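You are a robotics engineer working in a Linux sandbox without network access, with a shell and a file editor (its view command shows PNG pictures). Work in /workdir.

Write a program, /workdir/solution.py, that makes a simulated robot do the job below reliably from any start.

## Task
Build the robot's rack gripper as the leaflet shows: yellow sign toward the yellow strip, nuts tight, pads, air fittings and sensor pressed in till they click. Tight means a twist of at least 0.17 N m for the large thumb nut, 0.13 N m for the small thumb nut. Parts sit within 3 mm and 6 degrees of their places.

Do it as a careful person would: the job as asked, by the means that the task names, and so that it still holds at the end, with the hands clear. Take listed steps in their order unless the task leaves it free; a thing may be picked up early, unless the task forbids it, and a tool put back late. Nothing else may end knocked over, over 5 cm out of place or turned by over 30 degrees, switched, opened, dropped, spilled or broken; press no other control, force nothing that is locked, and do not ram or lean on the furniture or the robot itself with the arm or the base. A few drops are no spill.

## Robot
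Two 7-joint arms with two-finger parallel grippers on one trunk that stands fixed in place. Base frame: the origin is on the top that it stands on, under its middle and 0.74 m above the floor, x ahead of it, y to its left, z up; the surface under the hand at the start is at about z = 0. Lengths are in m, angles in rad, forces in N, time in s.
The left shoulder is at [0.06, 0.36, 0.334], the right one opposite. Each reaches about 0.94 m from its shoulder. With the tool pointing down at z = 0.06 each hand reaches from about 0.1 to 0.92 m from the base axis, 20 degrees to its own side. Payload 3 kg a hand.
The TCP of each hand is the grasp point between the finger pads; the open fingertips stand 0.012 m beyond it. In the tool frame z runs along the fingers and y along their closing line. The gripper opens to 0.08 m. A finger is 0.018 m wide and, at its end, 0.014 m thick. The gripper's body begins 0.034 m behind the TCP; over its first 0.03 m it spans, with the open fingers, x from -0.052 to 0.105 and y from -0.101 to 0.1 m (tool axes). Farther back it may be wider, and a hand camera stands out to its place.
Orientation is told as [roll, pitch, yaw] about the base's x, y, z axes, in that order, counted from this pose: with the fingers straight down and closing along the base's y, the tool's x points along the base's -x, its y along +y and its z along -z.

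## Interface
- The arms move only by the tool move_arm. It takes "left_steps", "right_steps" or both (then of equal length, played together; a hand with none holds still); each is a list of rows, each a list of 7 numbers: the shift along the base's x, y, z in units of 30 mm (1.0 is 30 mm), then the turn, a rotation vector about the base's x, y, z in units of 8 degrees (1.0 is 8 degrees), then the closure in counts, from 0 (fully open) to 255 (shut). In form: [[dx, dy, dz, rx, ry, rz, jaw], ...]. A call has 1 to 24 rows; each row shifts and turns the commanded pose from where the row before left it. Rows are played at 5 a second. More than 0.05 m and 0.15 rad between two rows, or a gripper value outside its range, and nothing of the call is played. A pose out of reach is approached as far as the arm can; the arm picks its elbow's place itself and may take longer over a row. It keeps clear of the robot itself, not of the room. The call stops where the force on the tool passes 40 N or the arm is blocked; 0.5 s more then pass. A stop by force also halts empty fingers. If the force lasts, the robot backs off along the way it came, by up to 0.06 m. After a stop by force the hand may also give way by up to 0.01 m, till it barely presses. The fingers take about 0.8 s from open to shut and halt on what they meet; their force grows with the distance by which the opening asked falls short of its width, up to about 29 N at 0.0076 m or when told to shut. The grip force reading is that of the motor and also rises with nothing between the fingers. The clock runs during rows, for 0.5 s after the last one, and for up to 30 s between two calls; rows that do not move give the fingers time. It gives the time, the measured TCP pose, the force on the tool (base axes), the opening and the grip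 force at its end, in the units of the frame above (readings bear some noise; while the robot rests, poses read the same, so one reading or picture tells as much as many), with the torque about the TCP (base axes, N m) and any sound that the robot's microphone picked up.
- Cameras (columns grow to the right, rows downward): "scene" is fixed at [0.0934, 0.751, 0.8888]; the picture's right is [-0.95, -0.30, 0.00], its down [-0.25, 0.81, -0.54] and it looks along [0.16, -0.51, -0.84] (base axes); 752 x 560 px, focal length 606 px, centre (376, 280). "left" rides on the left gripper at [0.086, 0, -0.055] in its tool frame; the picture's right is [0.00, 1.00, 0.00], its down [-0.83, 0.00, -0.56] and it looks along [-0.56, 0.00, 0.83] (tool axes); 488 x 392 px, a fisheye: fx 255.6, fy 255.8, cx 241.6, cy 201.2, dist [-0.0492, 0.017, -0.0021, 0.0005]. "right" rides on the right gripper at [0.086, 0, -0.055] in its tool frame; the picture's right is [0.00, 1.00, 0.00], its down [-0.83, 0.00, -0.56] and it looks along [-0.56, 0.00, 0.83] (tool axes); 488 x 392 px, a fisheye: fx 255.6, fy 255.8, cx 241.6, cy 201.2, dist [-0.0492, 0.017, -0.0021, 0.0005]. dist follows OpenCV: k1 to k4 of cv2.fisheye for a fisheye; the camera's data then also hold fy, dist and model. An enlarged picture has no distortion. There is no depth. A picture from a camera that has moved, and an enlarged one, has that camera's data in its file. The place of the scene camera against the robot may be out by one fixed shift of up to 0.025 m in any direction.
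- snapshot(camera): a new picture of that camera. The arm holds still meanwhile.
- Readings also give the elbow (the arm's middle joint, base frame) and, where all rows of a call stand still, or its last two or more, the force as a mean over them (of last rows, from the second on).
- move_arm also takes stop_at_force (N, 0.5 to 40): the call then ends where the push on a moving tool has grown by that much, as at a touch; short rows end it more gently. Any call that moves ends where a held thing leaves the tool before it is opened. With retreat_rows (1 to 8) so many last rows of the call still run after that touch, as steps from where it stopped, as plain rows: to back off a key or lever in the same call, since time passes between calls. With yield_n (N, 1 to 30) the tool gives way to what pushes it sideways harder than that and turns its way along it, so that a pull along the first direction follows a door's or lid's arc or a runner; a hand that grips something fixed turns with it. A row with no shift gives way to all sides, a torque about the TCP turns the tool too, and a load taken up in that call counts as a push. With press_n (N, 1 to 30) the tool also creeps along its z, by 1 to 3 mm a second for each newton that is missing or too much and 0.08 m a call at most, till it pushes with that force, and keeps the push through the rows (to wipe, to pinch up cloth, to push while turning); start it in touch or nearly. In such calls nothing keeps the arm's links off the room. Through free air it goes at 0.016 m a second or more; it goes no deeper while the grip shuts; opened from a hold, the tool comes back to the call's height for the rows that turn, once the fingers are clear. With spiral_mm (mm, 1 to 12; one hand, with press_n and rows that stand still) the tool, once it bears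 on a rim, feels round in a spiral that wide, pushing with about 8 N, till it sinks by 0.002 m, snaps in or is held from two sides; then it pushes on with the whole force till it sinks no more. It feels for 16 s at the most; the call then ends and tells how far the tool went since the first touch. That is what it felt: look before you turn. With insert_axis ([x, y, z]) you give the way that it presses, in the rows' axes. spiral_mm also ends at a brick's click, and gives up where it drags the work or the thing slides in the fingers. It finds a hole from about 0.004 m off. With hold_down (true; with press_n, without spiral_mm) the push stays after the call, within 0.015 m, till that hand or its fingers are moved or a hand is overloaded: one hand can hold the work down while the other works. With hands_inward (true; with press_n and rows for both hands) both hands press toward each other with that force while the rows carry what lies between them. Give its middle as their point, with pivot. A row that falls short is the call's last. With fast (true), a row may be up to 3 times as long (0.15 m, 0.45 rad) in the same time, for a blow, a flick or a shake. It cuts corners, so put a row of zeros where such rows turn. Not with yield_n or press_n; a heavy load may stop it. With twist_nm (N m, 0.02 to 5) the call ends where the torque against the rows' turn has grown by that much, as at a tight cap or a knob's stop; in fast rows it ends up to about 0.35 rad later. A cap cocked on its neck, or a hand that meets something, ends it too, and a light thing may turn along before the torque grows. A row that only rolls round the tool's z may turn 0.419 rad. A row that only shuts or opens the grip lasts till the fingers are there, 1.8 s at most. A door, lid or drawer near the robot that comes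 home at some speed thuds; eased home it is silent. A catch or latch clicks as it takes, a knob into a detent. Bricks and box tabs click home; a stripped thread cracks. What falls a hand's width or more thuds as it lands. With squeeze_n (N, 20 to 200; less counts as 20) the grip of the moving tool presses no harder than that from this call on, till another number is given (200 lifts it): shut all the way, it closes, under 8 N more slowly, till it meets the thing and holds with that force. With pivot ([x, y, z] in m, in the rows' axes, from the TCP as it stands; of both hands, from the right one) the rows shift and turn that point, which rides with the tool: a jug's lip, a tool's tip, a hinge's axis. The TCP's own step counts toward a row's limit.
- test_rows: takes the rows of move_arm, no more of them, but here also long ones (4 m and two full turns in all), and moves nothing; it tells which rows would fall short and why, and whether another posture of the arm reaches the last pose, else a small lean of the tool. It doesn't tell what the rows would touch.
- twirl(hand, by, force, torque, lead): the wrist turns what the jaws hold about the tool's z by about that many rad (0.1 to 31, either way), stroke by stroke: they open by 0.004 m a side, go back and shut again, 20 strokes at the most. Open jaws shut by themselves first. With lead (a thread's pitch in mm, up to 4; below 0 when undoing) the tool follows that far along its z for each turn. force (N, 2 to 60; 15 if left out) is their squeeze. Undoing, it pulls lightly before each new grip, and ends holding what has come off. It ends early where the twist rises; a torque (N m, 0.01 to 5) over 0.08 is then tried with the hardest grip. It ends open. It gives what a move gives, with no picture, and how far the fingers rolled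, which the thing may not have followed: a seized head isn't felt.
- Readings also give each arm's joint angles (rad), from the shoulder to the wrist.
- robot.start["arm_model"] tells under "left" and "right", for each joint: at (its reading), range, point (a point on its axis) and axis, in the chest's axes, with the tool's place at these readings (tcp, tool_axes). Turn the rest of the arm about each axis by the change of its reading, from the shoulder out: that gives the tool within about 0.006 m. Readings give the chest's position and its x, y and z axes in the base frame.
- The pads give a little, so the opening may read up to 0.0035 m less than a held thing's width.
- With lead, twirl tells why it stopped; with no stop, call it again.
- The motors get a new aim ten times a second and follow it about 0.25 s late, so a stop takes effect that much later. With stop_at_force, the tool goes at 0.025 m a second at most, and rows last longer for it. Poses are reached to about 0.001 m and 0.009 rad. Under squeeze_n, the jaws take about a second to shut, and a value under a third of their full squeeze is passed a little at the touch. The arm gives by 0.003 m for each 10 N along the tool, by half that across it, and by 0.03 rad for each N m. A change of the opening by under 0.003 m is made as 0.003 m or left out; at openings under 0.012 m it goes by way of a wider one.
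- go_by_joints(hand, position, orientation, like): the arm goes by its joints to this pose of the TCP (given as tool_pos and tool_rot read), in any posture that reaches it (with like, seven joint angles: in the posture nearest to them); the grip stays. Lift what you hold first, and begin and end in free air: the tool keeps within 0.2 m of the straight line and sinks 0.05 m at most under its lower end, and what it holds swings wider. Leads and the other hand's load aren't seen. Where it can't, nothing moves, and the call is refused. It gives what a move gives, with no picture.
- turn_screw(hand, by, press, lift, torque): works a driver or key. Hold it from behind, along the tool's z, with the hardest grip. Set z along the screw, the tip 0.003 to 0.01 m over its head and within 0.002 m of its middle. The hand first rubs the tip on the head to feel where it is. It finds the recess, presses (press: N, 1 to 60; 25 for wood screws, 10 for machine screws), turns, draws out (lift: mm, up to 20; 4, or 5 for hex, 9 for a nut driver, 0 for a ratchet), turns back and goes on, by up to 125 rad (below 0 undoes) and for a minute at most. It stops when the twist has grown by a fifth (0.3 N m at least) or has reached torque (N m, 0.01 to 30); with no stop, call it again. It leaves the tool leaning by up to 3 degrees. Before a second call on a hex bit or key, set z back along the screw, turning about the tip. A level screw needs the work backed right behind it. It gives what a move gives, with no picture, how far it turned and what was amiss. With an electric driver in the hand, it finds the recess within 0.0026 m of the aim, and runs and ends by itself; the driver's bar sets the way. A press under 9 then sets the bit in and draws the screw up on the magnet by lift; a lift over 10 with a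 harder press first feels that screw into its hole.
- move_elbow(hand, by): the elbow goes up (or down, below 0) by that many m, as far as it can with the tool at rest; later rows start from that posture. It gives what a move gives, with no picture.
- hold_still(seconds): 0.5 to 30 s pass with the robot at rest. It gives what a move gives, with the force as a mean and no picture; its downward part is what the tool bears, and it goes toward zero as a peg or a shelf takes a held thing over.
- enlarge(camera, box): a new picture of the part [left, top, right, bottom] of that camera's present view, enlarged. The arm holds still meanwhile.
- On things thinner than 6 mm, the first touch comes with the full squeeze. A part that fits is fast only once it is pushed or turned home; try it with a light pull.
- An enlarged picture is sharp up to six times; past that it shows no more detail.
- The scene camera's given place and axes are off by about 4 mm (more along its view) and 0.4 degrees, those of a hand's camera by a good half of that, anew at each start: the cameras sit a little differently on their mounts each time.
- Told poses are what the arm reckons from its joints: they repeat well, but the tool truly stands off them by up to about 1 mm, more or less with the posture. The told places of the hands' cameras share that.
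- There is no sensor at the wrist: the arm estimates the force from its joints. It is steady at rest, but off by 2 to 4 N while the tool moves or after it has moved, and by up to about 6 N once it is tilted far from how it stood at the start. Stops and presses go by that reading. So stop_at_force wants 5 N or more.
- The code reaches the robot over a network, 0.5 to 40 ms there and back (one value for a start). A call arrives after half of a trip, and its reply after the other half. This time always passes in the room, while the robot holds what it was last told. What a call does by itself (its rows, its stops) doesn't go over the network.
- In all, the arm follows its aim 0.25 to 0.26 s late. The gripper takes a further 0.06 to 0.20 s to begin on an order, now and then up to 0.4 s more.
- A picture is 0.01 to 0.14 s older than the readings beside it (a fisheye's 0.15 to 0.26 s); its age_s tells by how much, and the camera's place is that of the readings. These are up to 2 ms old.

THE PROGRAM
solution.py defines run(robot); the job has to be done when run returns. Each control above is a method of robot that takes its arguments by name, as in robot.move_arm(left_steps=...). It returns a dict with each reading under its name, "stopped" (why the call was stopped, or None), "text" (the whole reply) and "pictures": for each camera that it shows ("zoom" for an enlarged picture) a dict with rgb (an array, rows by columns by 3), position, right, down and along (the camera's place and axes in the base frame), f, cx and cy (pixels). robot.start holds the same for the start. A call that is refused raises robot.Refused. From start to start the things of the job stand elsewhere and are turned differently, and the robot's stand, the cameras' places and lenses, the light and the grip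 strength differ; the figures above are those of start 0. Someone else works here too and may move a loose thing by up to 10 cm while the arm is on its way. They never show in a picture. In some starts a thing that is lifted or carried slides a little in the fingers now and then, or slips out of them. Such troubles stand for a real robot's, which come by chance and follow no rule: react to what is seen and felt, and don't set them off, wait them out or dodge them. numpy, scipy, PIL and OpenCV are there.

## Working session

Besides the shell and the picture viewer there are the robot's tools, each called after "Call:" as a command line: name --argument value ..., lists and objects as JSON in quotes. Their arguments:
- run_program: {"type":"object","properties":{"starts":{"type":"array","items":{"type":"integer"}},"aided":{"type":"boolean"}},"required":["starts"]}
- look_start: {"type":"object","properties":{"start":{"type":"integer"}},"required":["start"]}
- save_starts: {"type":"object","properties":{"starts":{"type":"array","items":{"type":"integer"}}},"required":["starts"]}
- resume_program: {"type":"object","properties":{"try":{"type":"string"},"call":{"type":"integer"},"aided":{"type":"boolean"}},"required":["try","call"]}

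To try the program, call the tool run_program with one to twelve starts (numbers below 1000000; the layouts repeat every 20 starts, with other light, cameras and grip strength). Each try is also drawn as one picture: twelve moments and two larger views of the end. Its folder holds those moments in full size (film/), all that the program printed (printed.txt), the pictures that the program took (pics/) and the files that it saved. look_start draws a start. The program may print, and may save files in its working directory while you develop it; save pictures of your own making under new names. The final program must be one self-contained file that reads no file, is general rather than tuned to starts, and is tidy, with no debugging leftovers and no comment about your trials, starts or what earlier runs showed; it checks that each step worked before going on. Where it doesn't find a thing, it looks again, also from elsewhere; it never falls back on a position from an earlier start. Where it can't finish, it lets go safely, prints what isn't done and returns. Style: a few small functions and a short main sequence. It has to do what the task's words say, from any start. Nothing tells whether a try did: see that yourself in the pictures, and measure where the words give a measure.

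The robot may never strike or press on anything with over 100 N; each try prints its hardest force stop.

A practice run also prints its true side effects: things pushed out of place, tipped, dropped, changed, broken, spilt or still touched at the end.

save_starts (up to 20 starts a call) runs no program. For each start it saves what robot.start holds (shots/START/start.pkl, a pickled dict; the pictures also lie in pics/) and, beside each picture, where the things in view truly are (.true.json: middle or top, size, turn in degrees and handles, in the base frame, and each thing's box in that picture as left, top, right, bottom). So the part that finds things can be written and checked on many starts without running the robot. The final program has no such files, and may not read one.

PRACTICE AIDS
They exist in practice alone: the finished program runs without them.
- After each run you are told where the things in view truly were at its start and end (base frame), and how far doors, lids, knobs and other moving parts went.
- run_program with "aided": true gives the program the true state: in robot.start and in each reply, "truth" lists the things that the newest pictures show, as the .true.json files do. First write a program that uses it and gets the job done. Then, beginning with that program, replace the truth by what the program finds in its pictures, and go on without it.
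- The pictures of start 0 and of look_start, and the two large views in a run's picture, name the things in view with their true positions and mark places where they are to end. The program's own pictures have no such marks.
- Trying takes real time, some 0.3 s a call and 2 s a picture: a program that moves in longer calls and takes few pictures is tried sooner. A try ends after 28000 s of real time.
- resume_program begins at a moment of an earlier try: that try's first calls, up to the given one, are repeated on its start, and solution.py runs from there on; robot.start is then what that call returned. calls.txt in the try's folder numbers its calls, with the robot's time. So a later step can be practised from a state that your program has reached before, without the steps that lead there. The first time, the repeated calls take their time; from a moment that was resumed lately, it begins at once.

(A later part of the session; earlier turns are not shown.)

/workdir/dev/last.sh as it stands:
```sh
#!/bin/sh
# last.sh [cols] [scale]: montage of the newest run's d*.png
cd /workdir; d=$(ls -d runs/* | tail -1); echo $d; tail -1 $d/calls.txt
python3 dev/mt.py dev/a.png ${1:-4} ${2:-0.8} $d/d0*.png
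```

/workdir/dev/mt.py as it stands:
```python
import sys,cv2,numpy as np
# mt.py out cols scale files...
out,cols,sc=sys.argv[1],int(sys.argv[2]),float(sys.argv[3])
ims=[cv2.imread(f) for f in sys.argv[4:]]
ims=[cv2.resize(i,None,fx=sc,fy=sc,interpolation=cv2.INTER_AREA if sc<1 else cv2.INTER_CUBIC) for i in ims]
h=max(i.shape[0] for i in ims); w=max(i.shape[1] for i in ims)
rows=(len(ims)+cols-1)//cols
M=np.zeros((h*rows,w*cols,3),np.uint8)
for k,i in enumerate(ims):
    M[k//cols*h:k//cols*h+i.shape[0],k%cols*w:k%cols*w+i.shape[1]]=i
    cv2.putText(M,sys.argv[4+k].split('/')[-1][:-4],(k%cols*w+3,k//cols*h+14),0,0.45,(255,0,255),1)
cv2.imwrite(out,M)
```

```bash
cd /workdir; dev/last.sh 6 0.55; cat $(ls -d runs/* | tail -1)/printed.txt | cut -c1-250
```

```text
runs/013_start0
245 561.3 s move_arm
left C [-0.5615874979054414, -0.21161010819393394, 2.404483633485846] [-0.00598854257542704, 0.3733043203790196, -0.6319564666394694] plate [383.04 194.87  -1.06] rpy [ -0.01   0.29 -82.76]
   resid [ 0.27  0.08 -0.08] rpy [-0.27 -0.14 -0.05]
   resid [-0.21  0.52 -0.01] rpy [ 0.43  0.27 -0.21]
   resid [ 0.1  0.4 -0.1] rpy [-0.22 -0.04  0.15]
   resid [-0.31 -0.11  0.12] rpy [ 0.21 -0.04  0.1 ]
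PICK adapter plate left 0.93 (np.float64(-107.0), array([0., 0., 0.]), array([400. , 431. ,  31.9])) (np.float64(-83.0), array([-0.,  0.,  0.]), array([383.07, 194.69,  37.14]))
  refit [-0.79 -0.41 -0.51] [-0.03  0.02  0.54] [0.41 0.31]
   settle [ 0.09 -0.6  -0.29]/2 [-0.11  0.2   0.21]/2
[at] t=23.3 left [399.1 430.8  31.6] F=[-1.5, 1.8, -1.6] T=[-0.09, -0.14, -0.09] gap=66.0 gf=0.1 stop= []
[grip] t=25.0 left [399.  430.6  31.5] F=[-1.4, 3.2, -1.1] T=[-0.1, -0.1, -0.06] gap=49.7 gf=28.7 stop= []
[lift] t=26.9 left [399.4 430.8  81.8] F=[-1.4, 1.3, -3.8] T=[-0.11, -0.15, -0.02] gap=49.7 gf=28.8 stop= []
held moved in hand (tool axes) [ 0.5  -0.68 -0.26] [ 0.14 -0.03 -0.26] [0.35 0.24]
held moved in hand (tool axes) [-0.05  0.13  0.  ] [-0.04 -0.07 -0.06] [0.35 0.26]
   settle [-0.14  0.23  2.21]/8 [ 0.16 -0.57  0.21]/4 [ 0.16 -0.57  0.11]/4 [-0.37  0.55 -0.09]/6 [ 0.46 -0.45  0.11]/6 [ 0.36 -0.45  0.11]/6 [-0.12  0.69 -0.59]/4 [-0.02  0.59  0.21]/4
[over] t=41.4 left [383.6 193.6  67.2] F=[-0.7, 2.1, -1.3] T=[-0.11, -0.1, -0.14] gap=49.7 gf=28.9 stop= []
[down] t=46.5 left [384.  194.   37.7] F=[0.2, -0.7, -2.6] T=[0.0, 0.08, 0.03] gap=49.7 gf=29.0 stop=stopped in row 23 (left hand): the force on the tool changed by as muc []
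   part vs goal  [ 0.29 -0.28  0.71] [-0.22  0.18 -0.05]
[open] t=48.9 left [384.  194.   37.7] F=[0.4, -0.9, -2.7] T=[0.11, 0.13, 0.03] gap=57.6 gf=0.0 stop= []
  ends [ 0.27 -0.63  0.34] [-0.39  0.37 -0.05] [0.42 0.31]
PICK gripper body left 1.07 (np.float64(153.0), array([0., 0., 0.]), array([299., 533.,  42.])) (np.float64(-173.0), array([-0., -0.,  0.]), array([383.09, 194.56,  62.24]))
  refit [-0.43  0.68 -0.73] [0.04 0.01 0.5 ] [0.95 0.8 ]
   settle [ 0.73  0.52 -0.47]/7 [-0.47  0.12  0.53]/4
[at] t=66.1 left [298.1 533.8  41.8] F=[-0.9, 1.6, -3.5] T=[-0.07, -0.14, -0.11] gap=60.7 gf=0.0 stop= []
[grip] t=67.7 left [298.1 533.8  41.8] F=[-0.9, 1.9, -2.6] T=[-0.12, -0.08, -0.11] gap=44.0 gf=29.0 stop= []
[lift] t=69.7 left [298.  533.3  91.8] F=[-1.1, 0.7, -5.5] T=[0.01, -0.11, -0.1] gap=44.0 gf=29.1 stop= []
held moved in hand (tool axes) [-0.38 -0.56 -0.31] [ 0.19  0.13 -0.17] [0.76 0.61]
held moved in hand (tool axes) [ 0.11  0.05 -0.29] [-0.06  0.19 -0.06] [0.75 0.62]
   settle [0.53 0.01 2.44]/8 [-0.61 -0.91  0.13]/5 [-0.26  0.05  0.13]/7
[over] t=85.8 left [382.8 194.2  84.3] F=[-0.4, 1.1, -7.1] T=[-0.12, -0.11, -0.11] gap=44.0 gf=29.0 stop= []
[down] t=87.2 left [382.9 194.4  81.2] F=[-0.8, 1.6, -6.1] T=[-0.08, -0.14, -0.13] gap=44.0 gf=28.9 stop=stopped in row 4 (left hand): the force on the tool changed by as much []
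   part vs goal  [-0.16  0.35 19.03] [-0.21  0.19 -0.2 ]
[down] t=90.9 left [382.7 194.5  68.2] F=[-1.5, 0.7, -4.2] T=[-0.09, -0.14, -0.12] gap=44.0 gf=29.1 stop=stopped in row 11 (left hand): the force on the tool changed by as muc []
   part vs goal  [-0.36  0.35  6.03] [-0.21  0.19 -0.2 ]
[open] t=92.3 left [383.5 194.1  67.5] F=[0.0, 1.0, -1.7] T=[-0.07, -0.05, 0.06] gap=51.9 gf=0.1 stop= []
  ends [-0.65  0.33  0.25] [-0.26 -0.24  0.03] [0.97 0.76]
grips 4
PICK large thumb nut left 0.84 (np.float64(-0.0), array([0., 0., 0.]), array([223. , -42. ,  20.5])) (np.float64(-83.0), array([-0.,  0.,  0.]), array([390.39, 137.05,  57.45]))
  refit [ 1.28 -0.44 -0.09] [0.03 0.6  0.09] [0.1  0.08]
   settle [ 0.2  -0.05 -0.1 ]/5
[at] t=106.1 left [224.6 -42.5  20.3] F=[-0.3, 1.2, -0.5] T=[-0.08, -0.07, 0.11] gap=35.0 gf=0.1 stop= []
[grip] t=107.1 left [224.6 -42.4  20.3] F=[-0.4, 1.2, -0.1] T=[-0.07, -0.05, 0.11] gap=22.7 gf=28.6 stop= []
[lift] t=109.0 left [224.2 -42.5  70. ] F=[-2.6, 0.2, -3.2] T=[0.11, -0.25, 0.06] gap=22.7 gf=28.6 stop= []
held moved in hand (tool axes) [-0.57 -0.58  0.37] [ 0.77 -0.31 -0.46] [0.07 0.07]
held moved in hand (tool axes) [-0.32  0.01  0.2 ] [ 0.03 -0.08 -0.11] [0.07 0.07]
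   settle [-0.06 -0.57  1.88]/3 [ 0.44  0.19 -0.02]/3 [ 0.35  0.26 -0.02]/6 [ 0.44  0.19 -0.12]/3 [ 0.44  0.19 -0.12]/3 [-0.65 -0.34  0.98]/6 [ 0.2   0.04 -0.22]/3
[over] t=122.0 left [390.9 137.8  73.7] F=[-0.8, 2.2, -1.7] T=[-0.26, -0.29, -0.03] gap=22.7 gf=28.8 stop= []
   part vs goal  [ 0.2   0.04 15.78] [-0.18 -0.07  0.  ]
[down] t=123.4 left [390.7 137.7  71.4] F=[0.5, 2.0, -0.7] T=[-0.08, 0.02, 0.09] gap=22.7 gf=28.9 stop=stopped in row 4 (left hand): the force on the tool changed by as much []
   part vs goal  [ 0.   -0.06 13.48] [-0.18 -0.07  0.  ]
[([0.391, 0.139, 0.06], 85.0)]
[turn] t=126.3 left [391.2 137.2  71.4] F=[-1.5, 0.3, 5.0] T=[-0.28, -0.06, -0.07] gap=22.7 gf=29.3 stop= []
[stroke 0 150 225 T0=-0.02] t=135.2 left [390.4 137.1  69.4] F=[0.6, 1.2, -0.3] T=[0.06, 0.05, 0.1] gap=0.0 gf=22.8 stop= []
[stroke 1 151 376 T0=-0.08] t=143.8 left [391.1 137.4  71.6] F=[-1.7, 2.0, -2.9] T=[-0.18, -0.1, -0.02] gap=0.0 gf=22.2 stop= []
[stroke 2 150 526 T0=0.14] t=152.5 left [390.7 138.5  69.3] F=[1.4, 3.2, -0.1] T=[-0.18, 0.14, -0.02] gap=0.0 gf=22.8 stop= []
[stroke 3 151 677 T0=-0.08] t=161.2 left [390.6 135.6  69.5] F=[-0.5, 3.0, -1.7] T=[-0.2, -0.12, 0.05] gap=0.0 gf=22.7 stop= []
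[stroke 4 150 827 T0=-0.02] t=169.8 left [390.9 137.8  69.4] F=[-0.6, 2.4, -2.4] T=[-0.26, -0.12, -0.01] gap=0.0 gf=23.1 stop= []
[stroke 5 151 978 T0=-0.09] t=178.9 left [390.  138.1  69.5] F=[-1.5, 2.4, -1.7] T=[-0.24, -0.16, 0.03] gap=0.0 gf=22.6 stop= []
[]
[stroke 6 150 1128 T0=0.11] t=187.6 left [391.2 135.7  69.7] F=[-0.8, 1.5, -2.5] T=[-0.06, -0.03, 0.05] gap=0.0 gf=23.3 stop= []
[stroke 7 150 1278 T0=0.16] t=196.3 left [390.7 137.4  67.3] F=[0.1, 1.6, -2.9] T=[-0.14, -0.15, -0.01] gap=0.0 gf=23.3 stop= []
[stroke 8 150 1428 T0=0.05] t=204.7 left [390.7 137.2  67.5] F=[-1.1, 0.5, 0.3] T=[0.02, 0.0, 0.09] gap=0.0 gf=23.5 stop= []
[stroke 9 151 1579 T0=-0.07] t=213.4 left [390.3 137.9  67.4] F=[-0.6, 1.3, -0.6] T=[-0.12, -0.14, 0.01] gap=0.0 gf=22.4 stop= []
[stroke 10 151 1729 T0=0.03] t=222.0 left [390.9 137.5  67.4] F=[-2.0, 2.7, -3.0] T=[-0.23, -0.21, 0.04] gap=0.0 gf=22.4 stop= []
[stroke 11 150 1880 T0=0.09] t=230.7 left [390.2 137.4  67.5] F=[-1.0, 1.8, -2.7] T=[-0.06, -0.11, -0.14] gap=0.0 gf=23.3 stop= []
[]
[stroke 12 150 2030 T0=0.07] t=239.4 left [391.1 137.4  65.5] F=[0.6, 1.6, -3.6] T=[-0.1, 0.02, -0.09] gap=0.0 gf=22.8 stop= []
[stroke 13 150 2181 T0=-0.02] t=247.8 left [390.7 137.5  65.2] F=[-0.5, 2.1, -1.7] T=[-0.16, 0.08, 0.02] gap=0.0 gf=22.8 stop= []
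[stroke 14 151 2331 T0=0.0] t=256.5 left [390.4 137.2  65.9] F=[-1.3, 0.9, -1.8] T=[0.05, -0.09, -0.03] gap=0.0 gf=22.6 stop= []
[stroke 15 151 2482 T0=0.01] t=265.1 left [390.5 137.2  63.6] F=[0.7, 2.2, 1.6] T=[-0.18, 0.08, -0.01] gap=0.0 gf=22.9 stop= []
[stroke 16 150 2632 T0=-0.14] t=274.3 left [390.6 137.5  63.7] F=[0.0, 3.2, -0.4] T=[-0.19, -0.1, -0.05] gap=0.0 gf=22.8 stop= []
[stroke 17 150 2782 T0=0.01] t=283.2 left [390.6 138.   63.3] F=[-3.4, 2.1, 5.0] T=[-0.08, 0.02, -0.02] gap=0.0 gf=22.9 stop= []
[]
[stroke 18 151 2933 T0=-0.08] t=291.6 left [390.8 137.3  64.1] F=[-0.5, 0.7, -0.6] T=[0.06, 0.0, -0.05] gap=0.0 gf=22.0 stop= []
[stroke 19 150 3083 T0=-0.02] t=300.4 left [390.7 138.4  63.4] F=[0.2, 2.2, -1.8] T=[-0.11, 0.05, -0.07] gap=0.0 gf=22.6 stop= []
[stroke 20 151 3234 T0=-0.03] t=309.1 left [390.4 135.3  63.4] F=[-1.0, 1.7, -0.5] T=[-0.1, 0.01, -0.01] gap=0.0 gf=22.7 stop= []
[stroke 21 150 3384 T0=-0.09] t=319.3 left [390.4 137.7  61.4] F=[0.2, -0.1, -0.4] T=[0.1, -0.1, -0.11] gap=5.3 gf=28.5 stop= []
[stroke 22 150 3534 T0=-0.14] t=328.9 left [390.5 137.5  63.3] F=[-1.0, 1.3, 3.3] T=[0.03, -0.11, -0.1] gap=0.0 gf=20.9 stop= []
[stroke 23 151 3684 T0=-0.07] t=338.4 left [390.3 138.   60.3] F=[0.7, 0.6, -0.7] T=[-0.04, 0.04, -0.04] gap=5.3 gf=28.8 stop= []
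[]
[stroke 24 150 3834 T0=-0.1] t=347.9 left [390.7 137.8  59.6] F=[-0.4, -0.9, 0.0] T=[-0.22, 0.1, -0.01] gap=5.3 gf=29.3 stop= []
[stroke 25 150 3984 T0=0.01] t=356.5 left [391.1 137.8  61.6] F=[-1.4, -1.7, -2.6] T=[0.14, -0.04, -0.09] gap=5.3 gf=29.5 stop= []
[stroke 26 150 4134 T0=-0.08] t=365.6 left [390.4 137.8  60.5] F=[-0.2, 0.9, -0.8] T=[-0.18, -0.09, -0.1] gap=5.3 gf=29.7 stop= []
[stroke 27 150 4284 T0=0.08] t=374.2 left [390.7 137.8  60. ] F=[0.5, 0.1, 0.5] T=[-0.04, 0.09, -0.04] gap=5.3 gf=28.7 stop= []
[stroke 28 150 4434 T0=-0.01] t=383.6 left [390.5 137.6  59.6] F=[0.5, 1.2, -0.5] T=[-0.23, -0.03, 0.03] gap=5.3 gf=29.0 stop= []
[stroke 29 150 4584 T0=-0.13] t=393.8 left [390.6 137.6  60.9] F=[-1.6, 3.9, 3.0] T=[-0.29, 0.01, -0.02] gap=5.3 gf=29.1 stop= []
[]
[stroke 30 150 4734 T0=0.02] t=402.5 left [390.4 137.5  57.7] F=[0.6, 1.9, -1.1] T=[-0.21, 0.02, 0.01] gap=5.3 gf=28.8 stop= []
[stroke 31 150 4884 T0=0.02] t=411.1 left [390.6 137.5  58. ] F=[-0.2, 0.5, -1.1] T=[-0.06, 0.09, -0.17] gap=5.3 gf=29.2 stop= []
[stroke 32 150 5035 T0=0.08] t=420.2 left [390.7 137.9  57.7] F=[0.1, 1.3, -3.3] T=[-0.16, 0.17, -0.06] gap=5.3 gf=28.7 stop= []
[stroke 33 150 5185 T0=-0.07] t=429.3 left [390.6 137.8  57.7] F=[-1.4, 0.2, -1.1] T=[-0.11, -0.11, -0.08] gap=5.3 gf=28.7 stop= []
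[stroke 34 150 5335 T0=0.02] t=437.7 left [390.6 138.   57.8] F=[-0.5, 2.2, -0.2] T=[-0.07, 0.13, 0.07] gap=5.3 gf=28.3 stop= []
[stroke 35 150 5485 T0=-0.08] t=446.9 left [390.5 137.7  56.7] F=[-0.8, -0.6, -0.4] T=[0.07, -0.04, 0.1] gap=5.3 gf=29.5 stop= []
[]
[stroke 36 150 5635 T0=-0.05] t=455.4 left [390.5 137.8  56.8] F=[-2.9, 1.2, -2.5] T=[-0.21, -0.13, -0.02] gap=5.3 gf=29.8 stop= []
[stroke 37 7 5642 T0=-0.2] t=462.5 left [392.1 136.7  56.2] F=[0.4, 0.9, -1.9] T=[-0.13, -0.03, -0.01] gap=5.5 gf=28.9 stop=stopped in row 2 (left hand): the force on the tool passed its limit a []
[]
[regrip] t=469.7 left [390.2 137.4  56.7] F=[-0.1, 4.9, -1.0] T=[-0.28, -0.06, -0.08] gap=5.3 gf=29.1 stop= []
[]
[tighten -10.7] t=470.6 left [390.3 137.3  56.7] F=[-3.1, 3.4, 0.4] T=[-0.07, -0.33, 0.03] gap=5.3 gf=28.7 stop= []
[tighten -13.6] t=471.6 left [390.3 137.3  56.7] F=[-0.8, 5.5, -0.5] T=[-0.13, -0.01, 0.1] gap=5.3 gf=28.8 stop= []
[tighten -16.9] t=472.5 left [390.4 137.2  56.7] F=[-1.1, 3.7, 0.2] T=[0.18, 0.0, 0.04] gap=5.3 gf=28.8 stop= []
[tighten -19.8] t=473.4 left [390.4 137.1  56.7] F=[0.1, 2.4, -0.3] T=[-0.06, 0.0, 0.07] gap=5.3 gf=29.0 stop= []
[tighten -23.0] t=474.4 left [390.4 137.1  56.7] F=[-1.3, 1.0, -1.1] T=[-0.01, 0.03, 0.02] gap=5.3 gf=28.9 stop= []
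[tighten -26.1] t=475.3 left [390.4 137.   56.7] F=[-1.5, 2.1, -2.4] T=[-0.22, -0.06, -0.09] gap=5.3 gf=28.5 stop= []
[tighten -29.0] t=476.2 left [390.3 137.   56.7] F=[-1.2, 1.7, -1.4] T=[-0.15, -0.01, -0.04] gap=5.3 gf=28.3 stop= []
[tighten -31.9] t=477.1 left [390.4 136.9  56.7] F=[0.4, 2.7, -3.2] T=[-0.17, 0.18, -0.04] gap=5.3 gf=29.4 stop= []
[regrip] t=483.9 left [390.5 137.6  56.5] F=[-0.9, 3.5, 5.4] T=[0.44, -0.01, 0.05] gap=5.3 gf=29.3 stop= []
[]
[tighten -10.5] t=484.9 left [390.4 137.6  56.5] F=[0.3, 3.1, 3.8] T=[0.31, -0.13, 0.0] gap=5.5 gf=29.1 stop= []
[tighten -13.6] t=485.8 left [390.4 137.5  56.5] F=[-2.0, 4.3, 4.8] T=[0.26, -0.12, -0.02] gap=5.5 gf=29.1 stop= []
[tighten -16.4] t=486.7 left [390.4 137.5  56.5] F=[-2.7, 2.2, 5.3] T=[0.29, -0.06, 0.25] gap=5.5 gf=29.4 stop= []
[tighten -19.4] t=487.7 left [390.4 137.4  56.5] F=[-2.6, 4.4, 5.3] T=[0.34, -0.26, 0.13] gap=5.5 gf=29.1 stop= []
[tighten -22.8] t=488.6 left [390.3 137.4  56.6] F=[-2.6, 2.1, 4.7] T=[0.35, -0.27, -0.13] gap=5.5 gf=28.9 stop= []
[tighten -25.9] t=489.5 left [390.2 137.4  56.6] F=[-0.8, 1.2, 2.5] T=[-0.1, -0.01, -0.13] gap=5.5 gf=29.3 stop= []
[tighten -28.8] t=490.4 left [390.2 137.4  56.6] F=[-0.5, 2.5, 3.6] T=[-0.3, -0.18, 0.01] gap=5.5 gf=29.2 stop= []
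[tighten -31.7] t=491.4 left [390.1 137.4  56.5] F=[-1.0, 1.6, 4.3] T=[-0.32, -0.28, 0.01] gap=5.5 gf=28.9 stop= []
[twirl 34.673947003281306] t=503.2 left [396.3 132.3  61.7] F=[0.3, 1.6, -2.0] T=[-0.14, 0.16, -0.2] gap=12.3 gf=0.2 stop= ['fingers rolled: 0.593', 'strokes: 1']
[] [([0.38, 0.195, 0.026], -83.0), ([0.384, 0.195, 0.028], -83.0)] [([0.383, 0.196, 0.062], -83.0)]
[open] t=504.4 left [396.2 132.3  61.7] F=[0.3, 1.6, -2.0] T=[-0.14, 0.15, -0.19] gap=32.3 gf=0.0 stop= []
  ends [ 0.27  0.11 -1.39] [-1.27 -0.42 -0.02] [0.1  0.01]
PICK gripper finger left 0.01 (np.float64(116.0), array([0., 0., 0.]), array([368.02,  18.23,  47.5 ])) (np.float64(-83.0), array([-0.,  0.,  0.]), array([437.69, 201.27, 107.73]))
  refit [-0.83  2.45 -0.88] [-0.05 -0.28  0.76] [0.32 0.26]
   settle [ 0.15 -0.66  0.26]/4 [ 0.25 -0.56  0.16]/4 [-0.05  0.44  0.06]/4
[at] t=519.9 left [367.2  20.9  46.6] F=[0.0, 1.9, -1.8] T=[-0.17, 0.0, -0.03] gap=22.2 gf=0.0 stop= []
[grip] t=520.8 left [367.1  21.   46.6] F=[-0.1, 1.8, -1.8] T=[-0.16, 0.02, -0.03] gap=5.5 gf=29.0 stop= []
[lift] t=522.8 left [366.6  20.7  96.2] F=[-0.4, 1.9, -1.8] T=[-0.09, -0.09, -0.04] gap=5.5 gf=29.3 stop= []
held moved in hand (tool axes) [-0.02 -0.56 -0.74] [ 0.13  0.26 -0.36] [0.29 0.25]
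held moved in hand (tool axes) [ 0.22  0.01 -0.11] [-0.14 -0.48  0.1 ] [0.3  0.25]
  target moved [-0.87 -0.26  0.16]
   settle [0.58 0.52 1.53]/11 [0.65 0.24 0.49]/7 [-0.55  0.04  0.29]/7 [-0.55  0.04  0.29]/7 [ 0.18 -0.22 -0.36]/6
[over] t=536.7 left [437.7 200.1 128.7] F=[0.7, 2.2, -2.2] T=[-0.1, 0.05, -0.07] gap=5.5 gf=28.3 stop= []
[down] t=541.0 left [438.8 199.9 107.2] F=[-1.1, 2.1, 5.2] T=[-0.11, 0.13, -0.08] gap=5.5 gf=28.8 stop= []
   part vs goal  [ 1.11 -0.29  0.23] [ 0.06  0.33 -0.16]
[open] t=543.3 left [438.6 199.8 107.4] F=[-0.2, 1.5, 0.2] T=[-0.1, 0.11, -0.06] gap=13.6 gf=0.2 stop= []
  ends [-0.39 -0.13  0.25] [ 0.14  0.13 -0.05] [0.32 0.27]
grips 4
PICK small thumb nut left 0.24 (np.float64(-0.0), array([0., 0., 0.]), array([ 220., -176.,   18.])) (np.float64(-173.0), array([-0., -0.,  0.]), array([402.96, 196.91,  97.24]))
  refit [ 1.31 -0.17  0.09] [-0.05 -0.15 -0.12] [0.09 0.08]
   settle [ 0.31  0.57 -0.79]/2 [-0.19 -0.53  0.21]/2
[at] t=553.9 left [ 221.1 -176.7   18.3] F=[-0.4, 1.0, -1.1] T=[-0.15, -0.06, 0.04] gap=35.6 gf=0.1 stop= []
[grip] t=555.0 left [ 221.1 -176.7   18.3] F=[-0.7, 1.1, -1.1] T=[-0.16, -0.06, 0.05] gap=18.0 gf=29.2 stop= []
[lift] t=556.9 left [ 221.5 -176.5   68.2] F=[-0.6, 1.9, -3.2] T=[-0.15, -0.05, -0.12] gap=18.0 gf=29.3 stop= []
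held moved in hand (tool axes) [-0.28 -0.47  0.39] [ 0.06  0.12 -0.  ] [0.06 0.06]
Traceback (most recent call last):
  File "solution.py", line 1058, in run
    nut('small thumb nut',B.at@flat(0,.020,.048),[6,18],0.013,B,38,0.8,0.0192)
    ~~~^^^^^^^^^^^^^^^^^^^^^^^^^^^^^^^^^^^^^^^^^^^^^^^^^^^^^^^^^^^^^^^^^^^^^^^
  File "solution.py", line 1029, in nut
    T=b.present(m,rise,base=base); b.where(a)
  File "solution.py", line 978, in present
    b.travel(a,s.hover(a,G0,0.005),then=[G]); a.move(shifted(G0,Z*0.003))
    ~~~~~~~~^^^^^^^^^^^^^^^^^^^^^^^^^^^^^^^^
  File "solution.py", line 792, in travel
    raise Trouble(f"the {arm.hand} arm was stopped on its way: {arm.readings['stopped']}")
<run_path>.Trouble: the left arm was stopped on its way: stopped in row 20 (left hand): the held thing left the tool; the commanded pose is now the measured one
```

```bash
cd /workdir && wc -l src/*.py dev/*.py && cat src/a_base.py src/b_shape.py
```

```text
   87 src/a_base.py
  106 src/b_shape.py
  116 src/c_parts.py
   83 src/d_kin.py
  119 src/e_vision.py
  163 src/f_arm.py
   67 src/g_room.py
   65 src/h_bench.py
   76 src/j_plan.py
    3 dev/const.py
   12 dev/d1.py
   26 dev/d2.py
   17 dev/d3.py
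   72 dev/dims.py
   62 dev/lab.py
   61 dev/lab2.py
   46 dev/lib0.py
   41 dev/lib1.py
    3 dev/load.py
   18 dev/m.py
    9 dev/ml.py
   46 dev/models.py
   12 dev/mt.py
   18 dev/t1.py
    4 dev/t2.py
   14 dev/tk.py
   37 dev/tri.py
   29 dev/x1.py
   20 dev/x2.py
   20 dev/x3.py
   22 dev/x4.py
   17 dev/x5.py
   56 dev/x6.py
 1547 total
"""Builds the rack gripper: finds each part with the hand cameras, turns it over if need be, and fits it."""
import time
from collections import namedtuple
from functools import cached_property, lru_cache

import cv2
import numpy as np
from scipy import ndimage
from scipy.spatial import ConvexHull
from scipy.spatial.transform import Rotation

MM = 1e-3
DEG = np.pi / 180
X, Y, Z = np.eye(3)
HANDS = ("left", "right")


class Trouble(Exception):
    """A step did not go as planned; it may be tried again."""


# ---------------------------------------------------------------- poses

def turn(vector):
    return Rotation.from_rotvec(vector).as_matrix()


def pose(position=(0, 0, 0), rotation=np.eye(3)):
    position, rotation = np.asarray(position, float), np.asarray(rotation, float)
    out = np.zeros(np.broadcast_shapes(position.shape[:-1], rotation.shape[:-2]) + (4, 4))
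    out[..., :3, :3], out[..., :3, 3], out[..., 3, 3] = rotation, position, 1
    return out


def flat(x, y, z=0.0, yaw=0.0):
    return pose((x, y, z), turn(Z * yaw))


def inverse(at):
    back = np.swapaxes(at[..., :3, :3], -1, -2)
    return pose(-(back @ at[..., :3, 3:])[..., 0], back)


def carry(at, points):
    return np.asarray(points) @ np.swapaxes(at[..., :3, :3], -1, -2) + (
        at[..., None, :3, 3] if at.ndim > 2 else at[:3, 3])


def shifted(at, shift):
    return pose(at[..., :3, 3] + shift, at[..., :3, :3])


def norm(vectors):
    return np.linalg.norm(vectors, axis=-1)


def unit(vectors):
    return vectors / np.maximum(norm(vectors), 1e-12)[..., None]


def dot(a, b):
    return (a * b).sum(-1)


def turn_between(start, end):
    return Rotation.from_matrix(end[..., :3, :3] @ np.swapaxes(start[..., :3, :3], -1, -2)).as_rotvec()


def aligning(start, end):
    """The smallest rotation that takes one unit vector to another."""
    axis = np.cross(start, end)
    if norm(axis) < 1e-9:
        axis = np.cross(start, X if abs(start[0]) < 0.9 else Y)
    return turn(unit(axis) * np.arccos(np.clip(start @ end, -1, 1)))


def heading(vector):
    return np.arctan2(vector[..., 1], vector[..., 0])


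def wrap(angle):
    return (angle + np.pi) % (2 * np.pi) - np.pi


def grid(*axes):
    return np.stack(np.meshgrid(*axes, indexing="ij"), -1).reshape(-1, len(axes))


# ---------------------------------------------------------------- shapes (drawn in mm, kept in m)

def block(xs, ys, zs, bevel=0.0):
    """The corners of a box whose edges are rounded off by the bevel."""
    inner = grid(*[(low + bevel, high - bevel) for low, high in (xs, ys, zs)])
    if not bevel:
        return inner
    steps = np.array([step for step in grid(*[(0, 0.5, 1)] * 3) if step.max() == 1])
    outward = np.sign(inner - inner.mean(0))
    return (inner[:, None] + bevel * outward[:, None] * unit(steps)).reshape(-1, 3)


def circle(radius, z, at=(0, 0), sides=32):
    angles = np.arange(sides) * 2 * np.pi / sides
    return np.stack([at[0] + radius * np.cos(angles), at[1] + radius * np.sin(angles), np.full(sides, z)], 1)


def lathe(profile, at=(0, 0), sides=32):
    return np.concatenate([circle(radius, z, at, sides) for radius, z in profile])


def oblong(xs, ys, z):
    return grid(xs, ys, [z])[[0, 2, 3, 1]]


def along_lines(starts, ends, spacing):
    """Evenly spread points on some line pieces: the points, their piece and the length that each stands for."""
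    lengths = norm(ends - starts)
    counts = np.maximum(1, np.round(lengths / spacing)).astype(int)
    piece = np.repeat(np.arange(len(counts)), counts)
    share = (np.arange(len(piece)) - np.repeat(np.cumsum(counts) - counts, counts) + 0.5) / counts[piece]
    return starts[piece] + share[:, None] * (ends - starts)[piece], piece, (lengths / counts)[piece]


class Shape:
    """Convex solids of some colour, and outlines drawn on their top (+1) or bottom (-1) faces."""

    def __init__(self, solids, outlines=(), spacing=1.0):
        self.solids = [corners * MM for _, corners in solids]
        self.planes, lines, skins, tints = [], [], [], []
        for colour, corners in solids:
            hull = ConvexHull(corners * MM)
            self.planes.append(np.unique(hull.equations.round(6), axis=0))
            lines.append(self.hull_lines(hull))
            skins.append(self.hull_skin(hull, 2 * spacing * MM))
            tints += [colour] * len(skins[-1])
        for side, corners in outlines:
            normals = np.tile(side * Z, (len(corners), 1))
            lines.append(np.stack([corners * MM, np.roll(corners, 1, 0) * MM, normals, normals], 1))
        lines, skin = np.concatenate(lines), np.concatenate(skins)
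        points, piece, lengths = along_lines(lines[:, 0], lines[:, 1], spacing * MM)
        bare = self.distance(points) > -0.05 * MM
        self.edge, self.length, lines = points[bare], lengths[bare], lines[piece[bare]]
        self.tangent, self.faces = unit(lines[:, 1] - lines[:, 0]), lines[:, 2:]
        cosine = dot(lines[:, 2], lines[:, 3])
        self.sharp = (cosine < np.cos(50 * DEG)) | (cosine > 1 - 1e-9)
        bare = self.distance(skin[:, :3] + 0.2 * MM * skin[:, 3:]) > 0
        self.skin, self.normal, self.tint = skin[bare, :3], skin[bare, 3:], np.array(tints)[bare]
        corners = np.concatenate(self.solids)
        self.corners = corners[ConvexHull(corners).vertices]
        self.middle = (corners.min(0) + corners.max(0)) / 2
        self.radius = norm(corners - self.middle).max()
        points = np.concatenate([self.edge[self.sharp], self.skin])
        self.cloud = points[np.unique(np.round(points / (2 * spacing * MM)), axis=0, return_index=True)[1]]

    @staticmethod
    def hull_lines(hull):
        face, corner = np.nonzero(hull.neighbors > np.arange(len(hull.neighbors))[:, None])
        ends = [hull.points[hull.simplices[face, (corner + step) % 3]] for step in (1, 2)]
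        lines = np.stack([*ends, hull.equations[face, :3], hull.equations[hull.neighbors[face, corner], :3]], 1)
        return lines[dot(lines[:, 2], lines[:, 3]) < np.cos(DEG)]

    @staticmethod
    def hull_skin(hull, spacing):
        triangles = hull.points[hull.simplices]
        areas = np.cumsum(norm(np.cross(triangles[:, 1] - triangles[:, 0], triangles[:, 2] - triangles[:, 0])))
        count = int(areas[-1] / 2 / spacing ** 2) + 1
        face = np.searchsorted(areas, (np.arange(count) + 0.5) / count * areas[-1])
        weights = np.random.default_rng(0).dirichlet((1, 1, 1), count)
        return np.hstack([(weights[:, :, None] * triangles[face]).sum(1), hull.equations[face, :3]])

    def distance(self, points):
        """About how far the points lie outside the shape (below 0: inside)."""
        return np.min([(points @ planes[:, :3].T + planes[:, 3]).max(-1) for planes in self.planes], axis=0)

    def hides(self, points, eye, margin=-0.1 * MM):
        hidden = np.zeros(len(points), bool)
        for planes in self.planes:
            near = points @ planes[:, :3].T + planes[:, 3] - margin
            slope = planes[:, :3] @ eye + planes[:, 3] - margin - near
            crossing = -near / np.where(abs(slope) < 1e-12, 1e-12, slope)
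            enter = np.where(slope < 0, crossing, 0).max(1, initial=0)
            hidden |= enter < np.where(slope >= 0, crossing, 1).min(1, initial=1)
        return hidden

    def edges_from(self, eye):
        """The numbers of the edge points that an eye at this place of the shape's frame sees."""
        facing = dot(self.faces, (eye - self.edge)[:, None]) > 0
        drawn = np.nonzero(np.where(self.sharp, facing.any(1), facing[:, 0] != facing[:, 1]))[0]
        return drawn[~self.hides(self.edge[drawn], eye)]

    def skin_from(self, eye):
        drawn = np.nonzero(dot(self.normal, unit(eye - self.skin)) > 0.25)[0]
        return drawn[~self.hides(self.skin[drawn], eye)]
```

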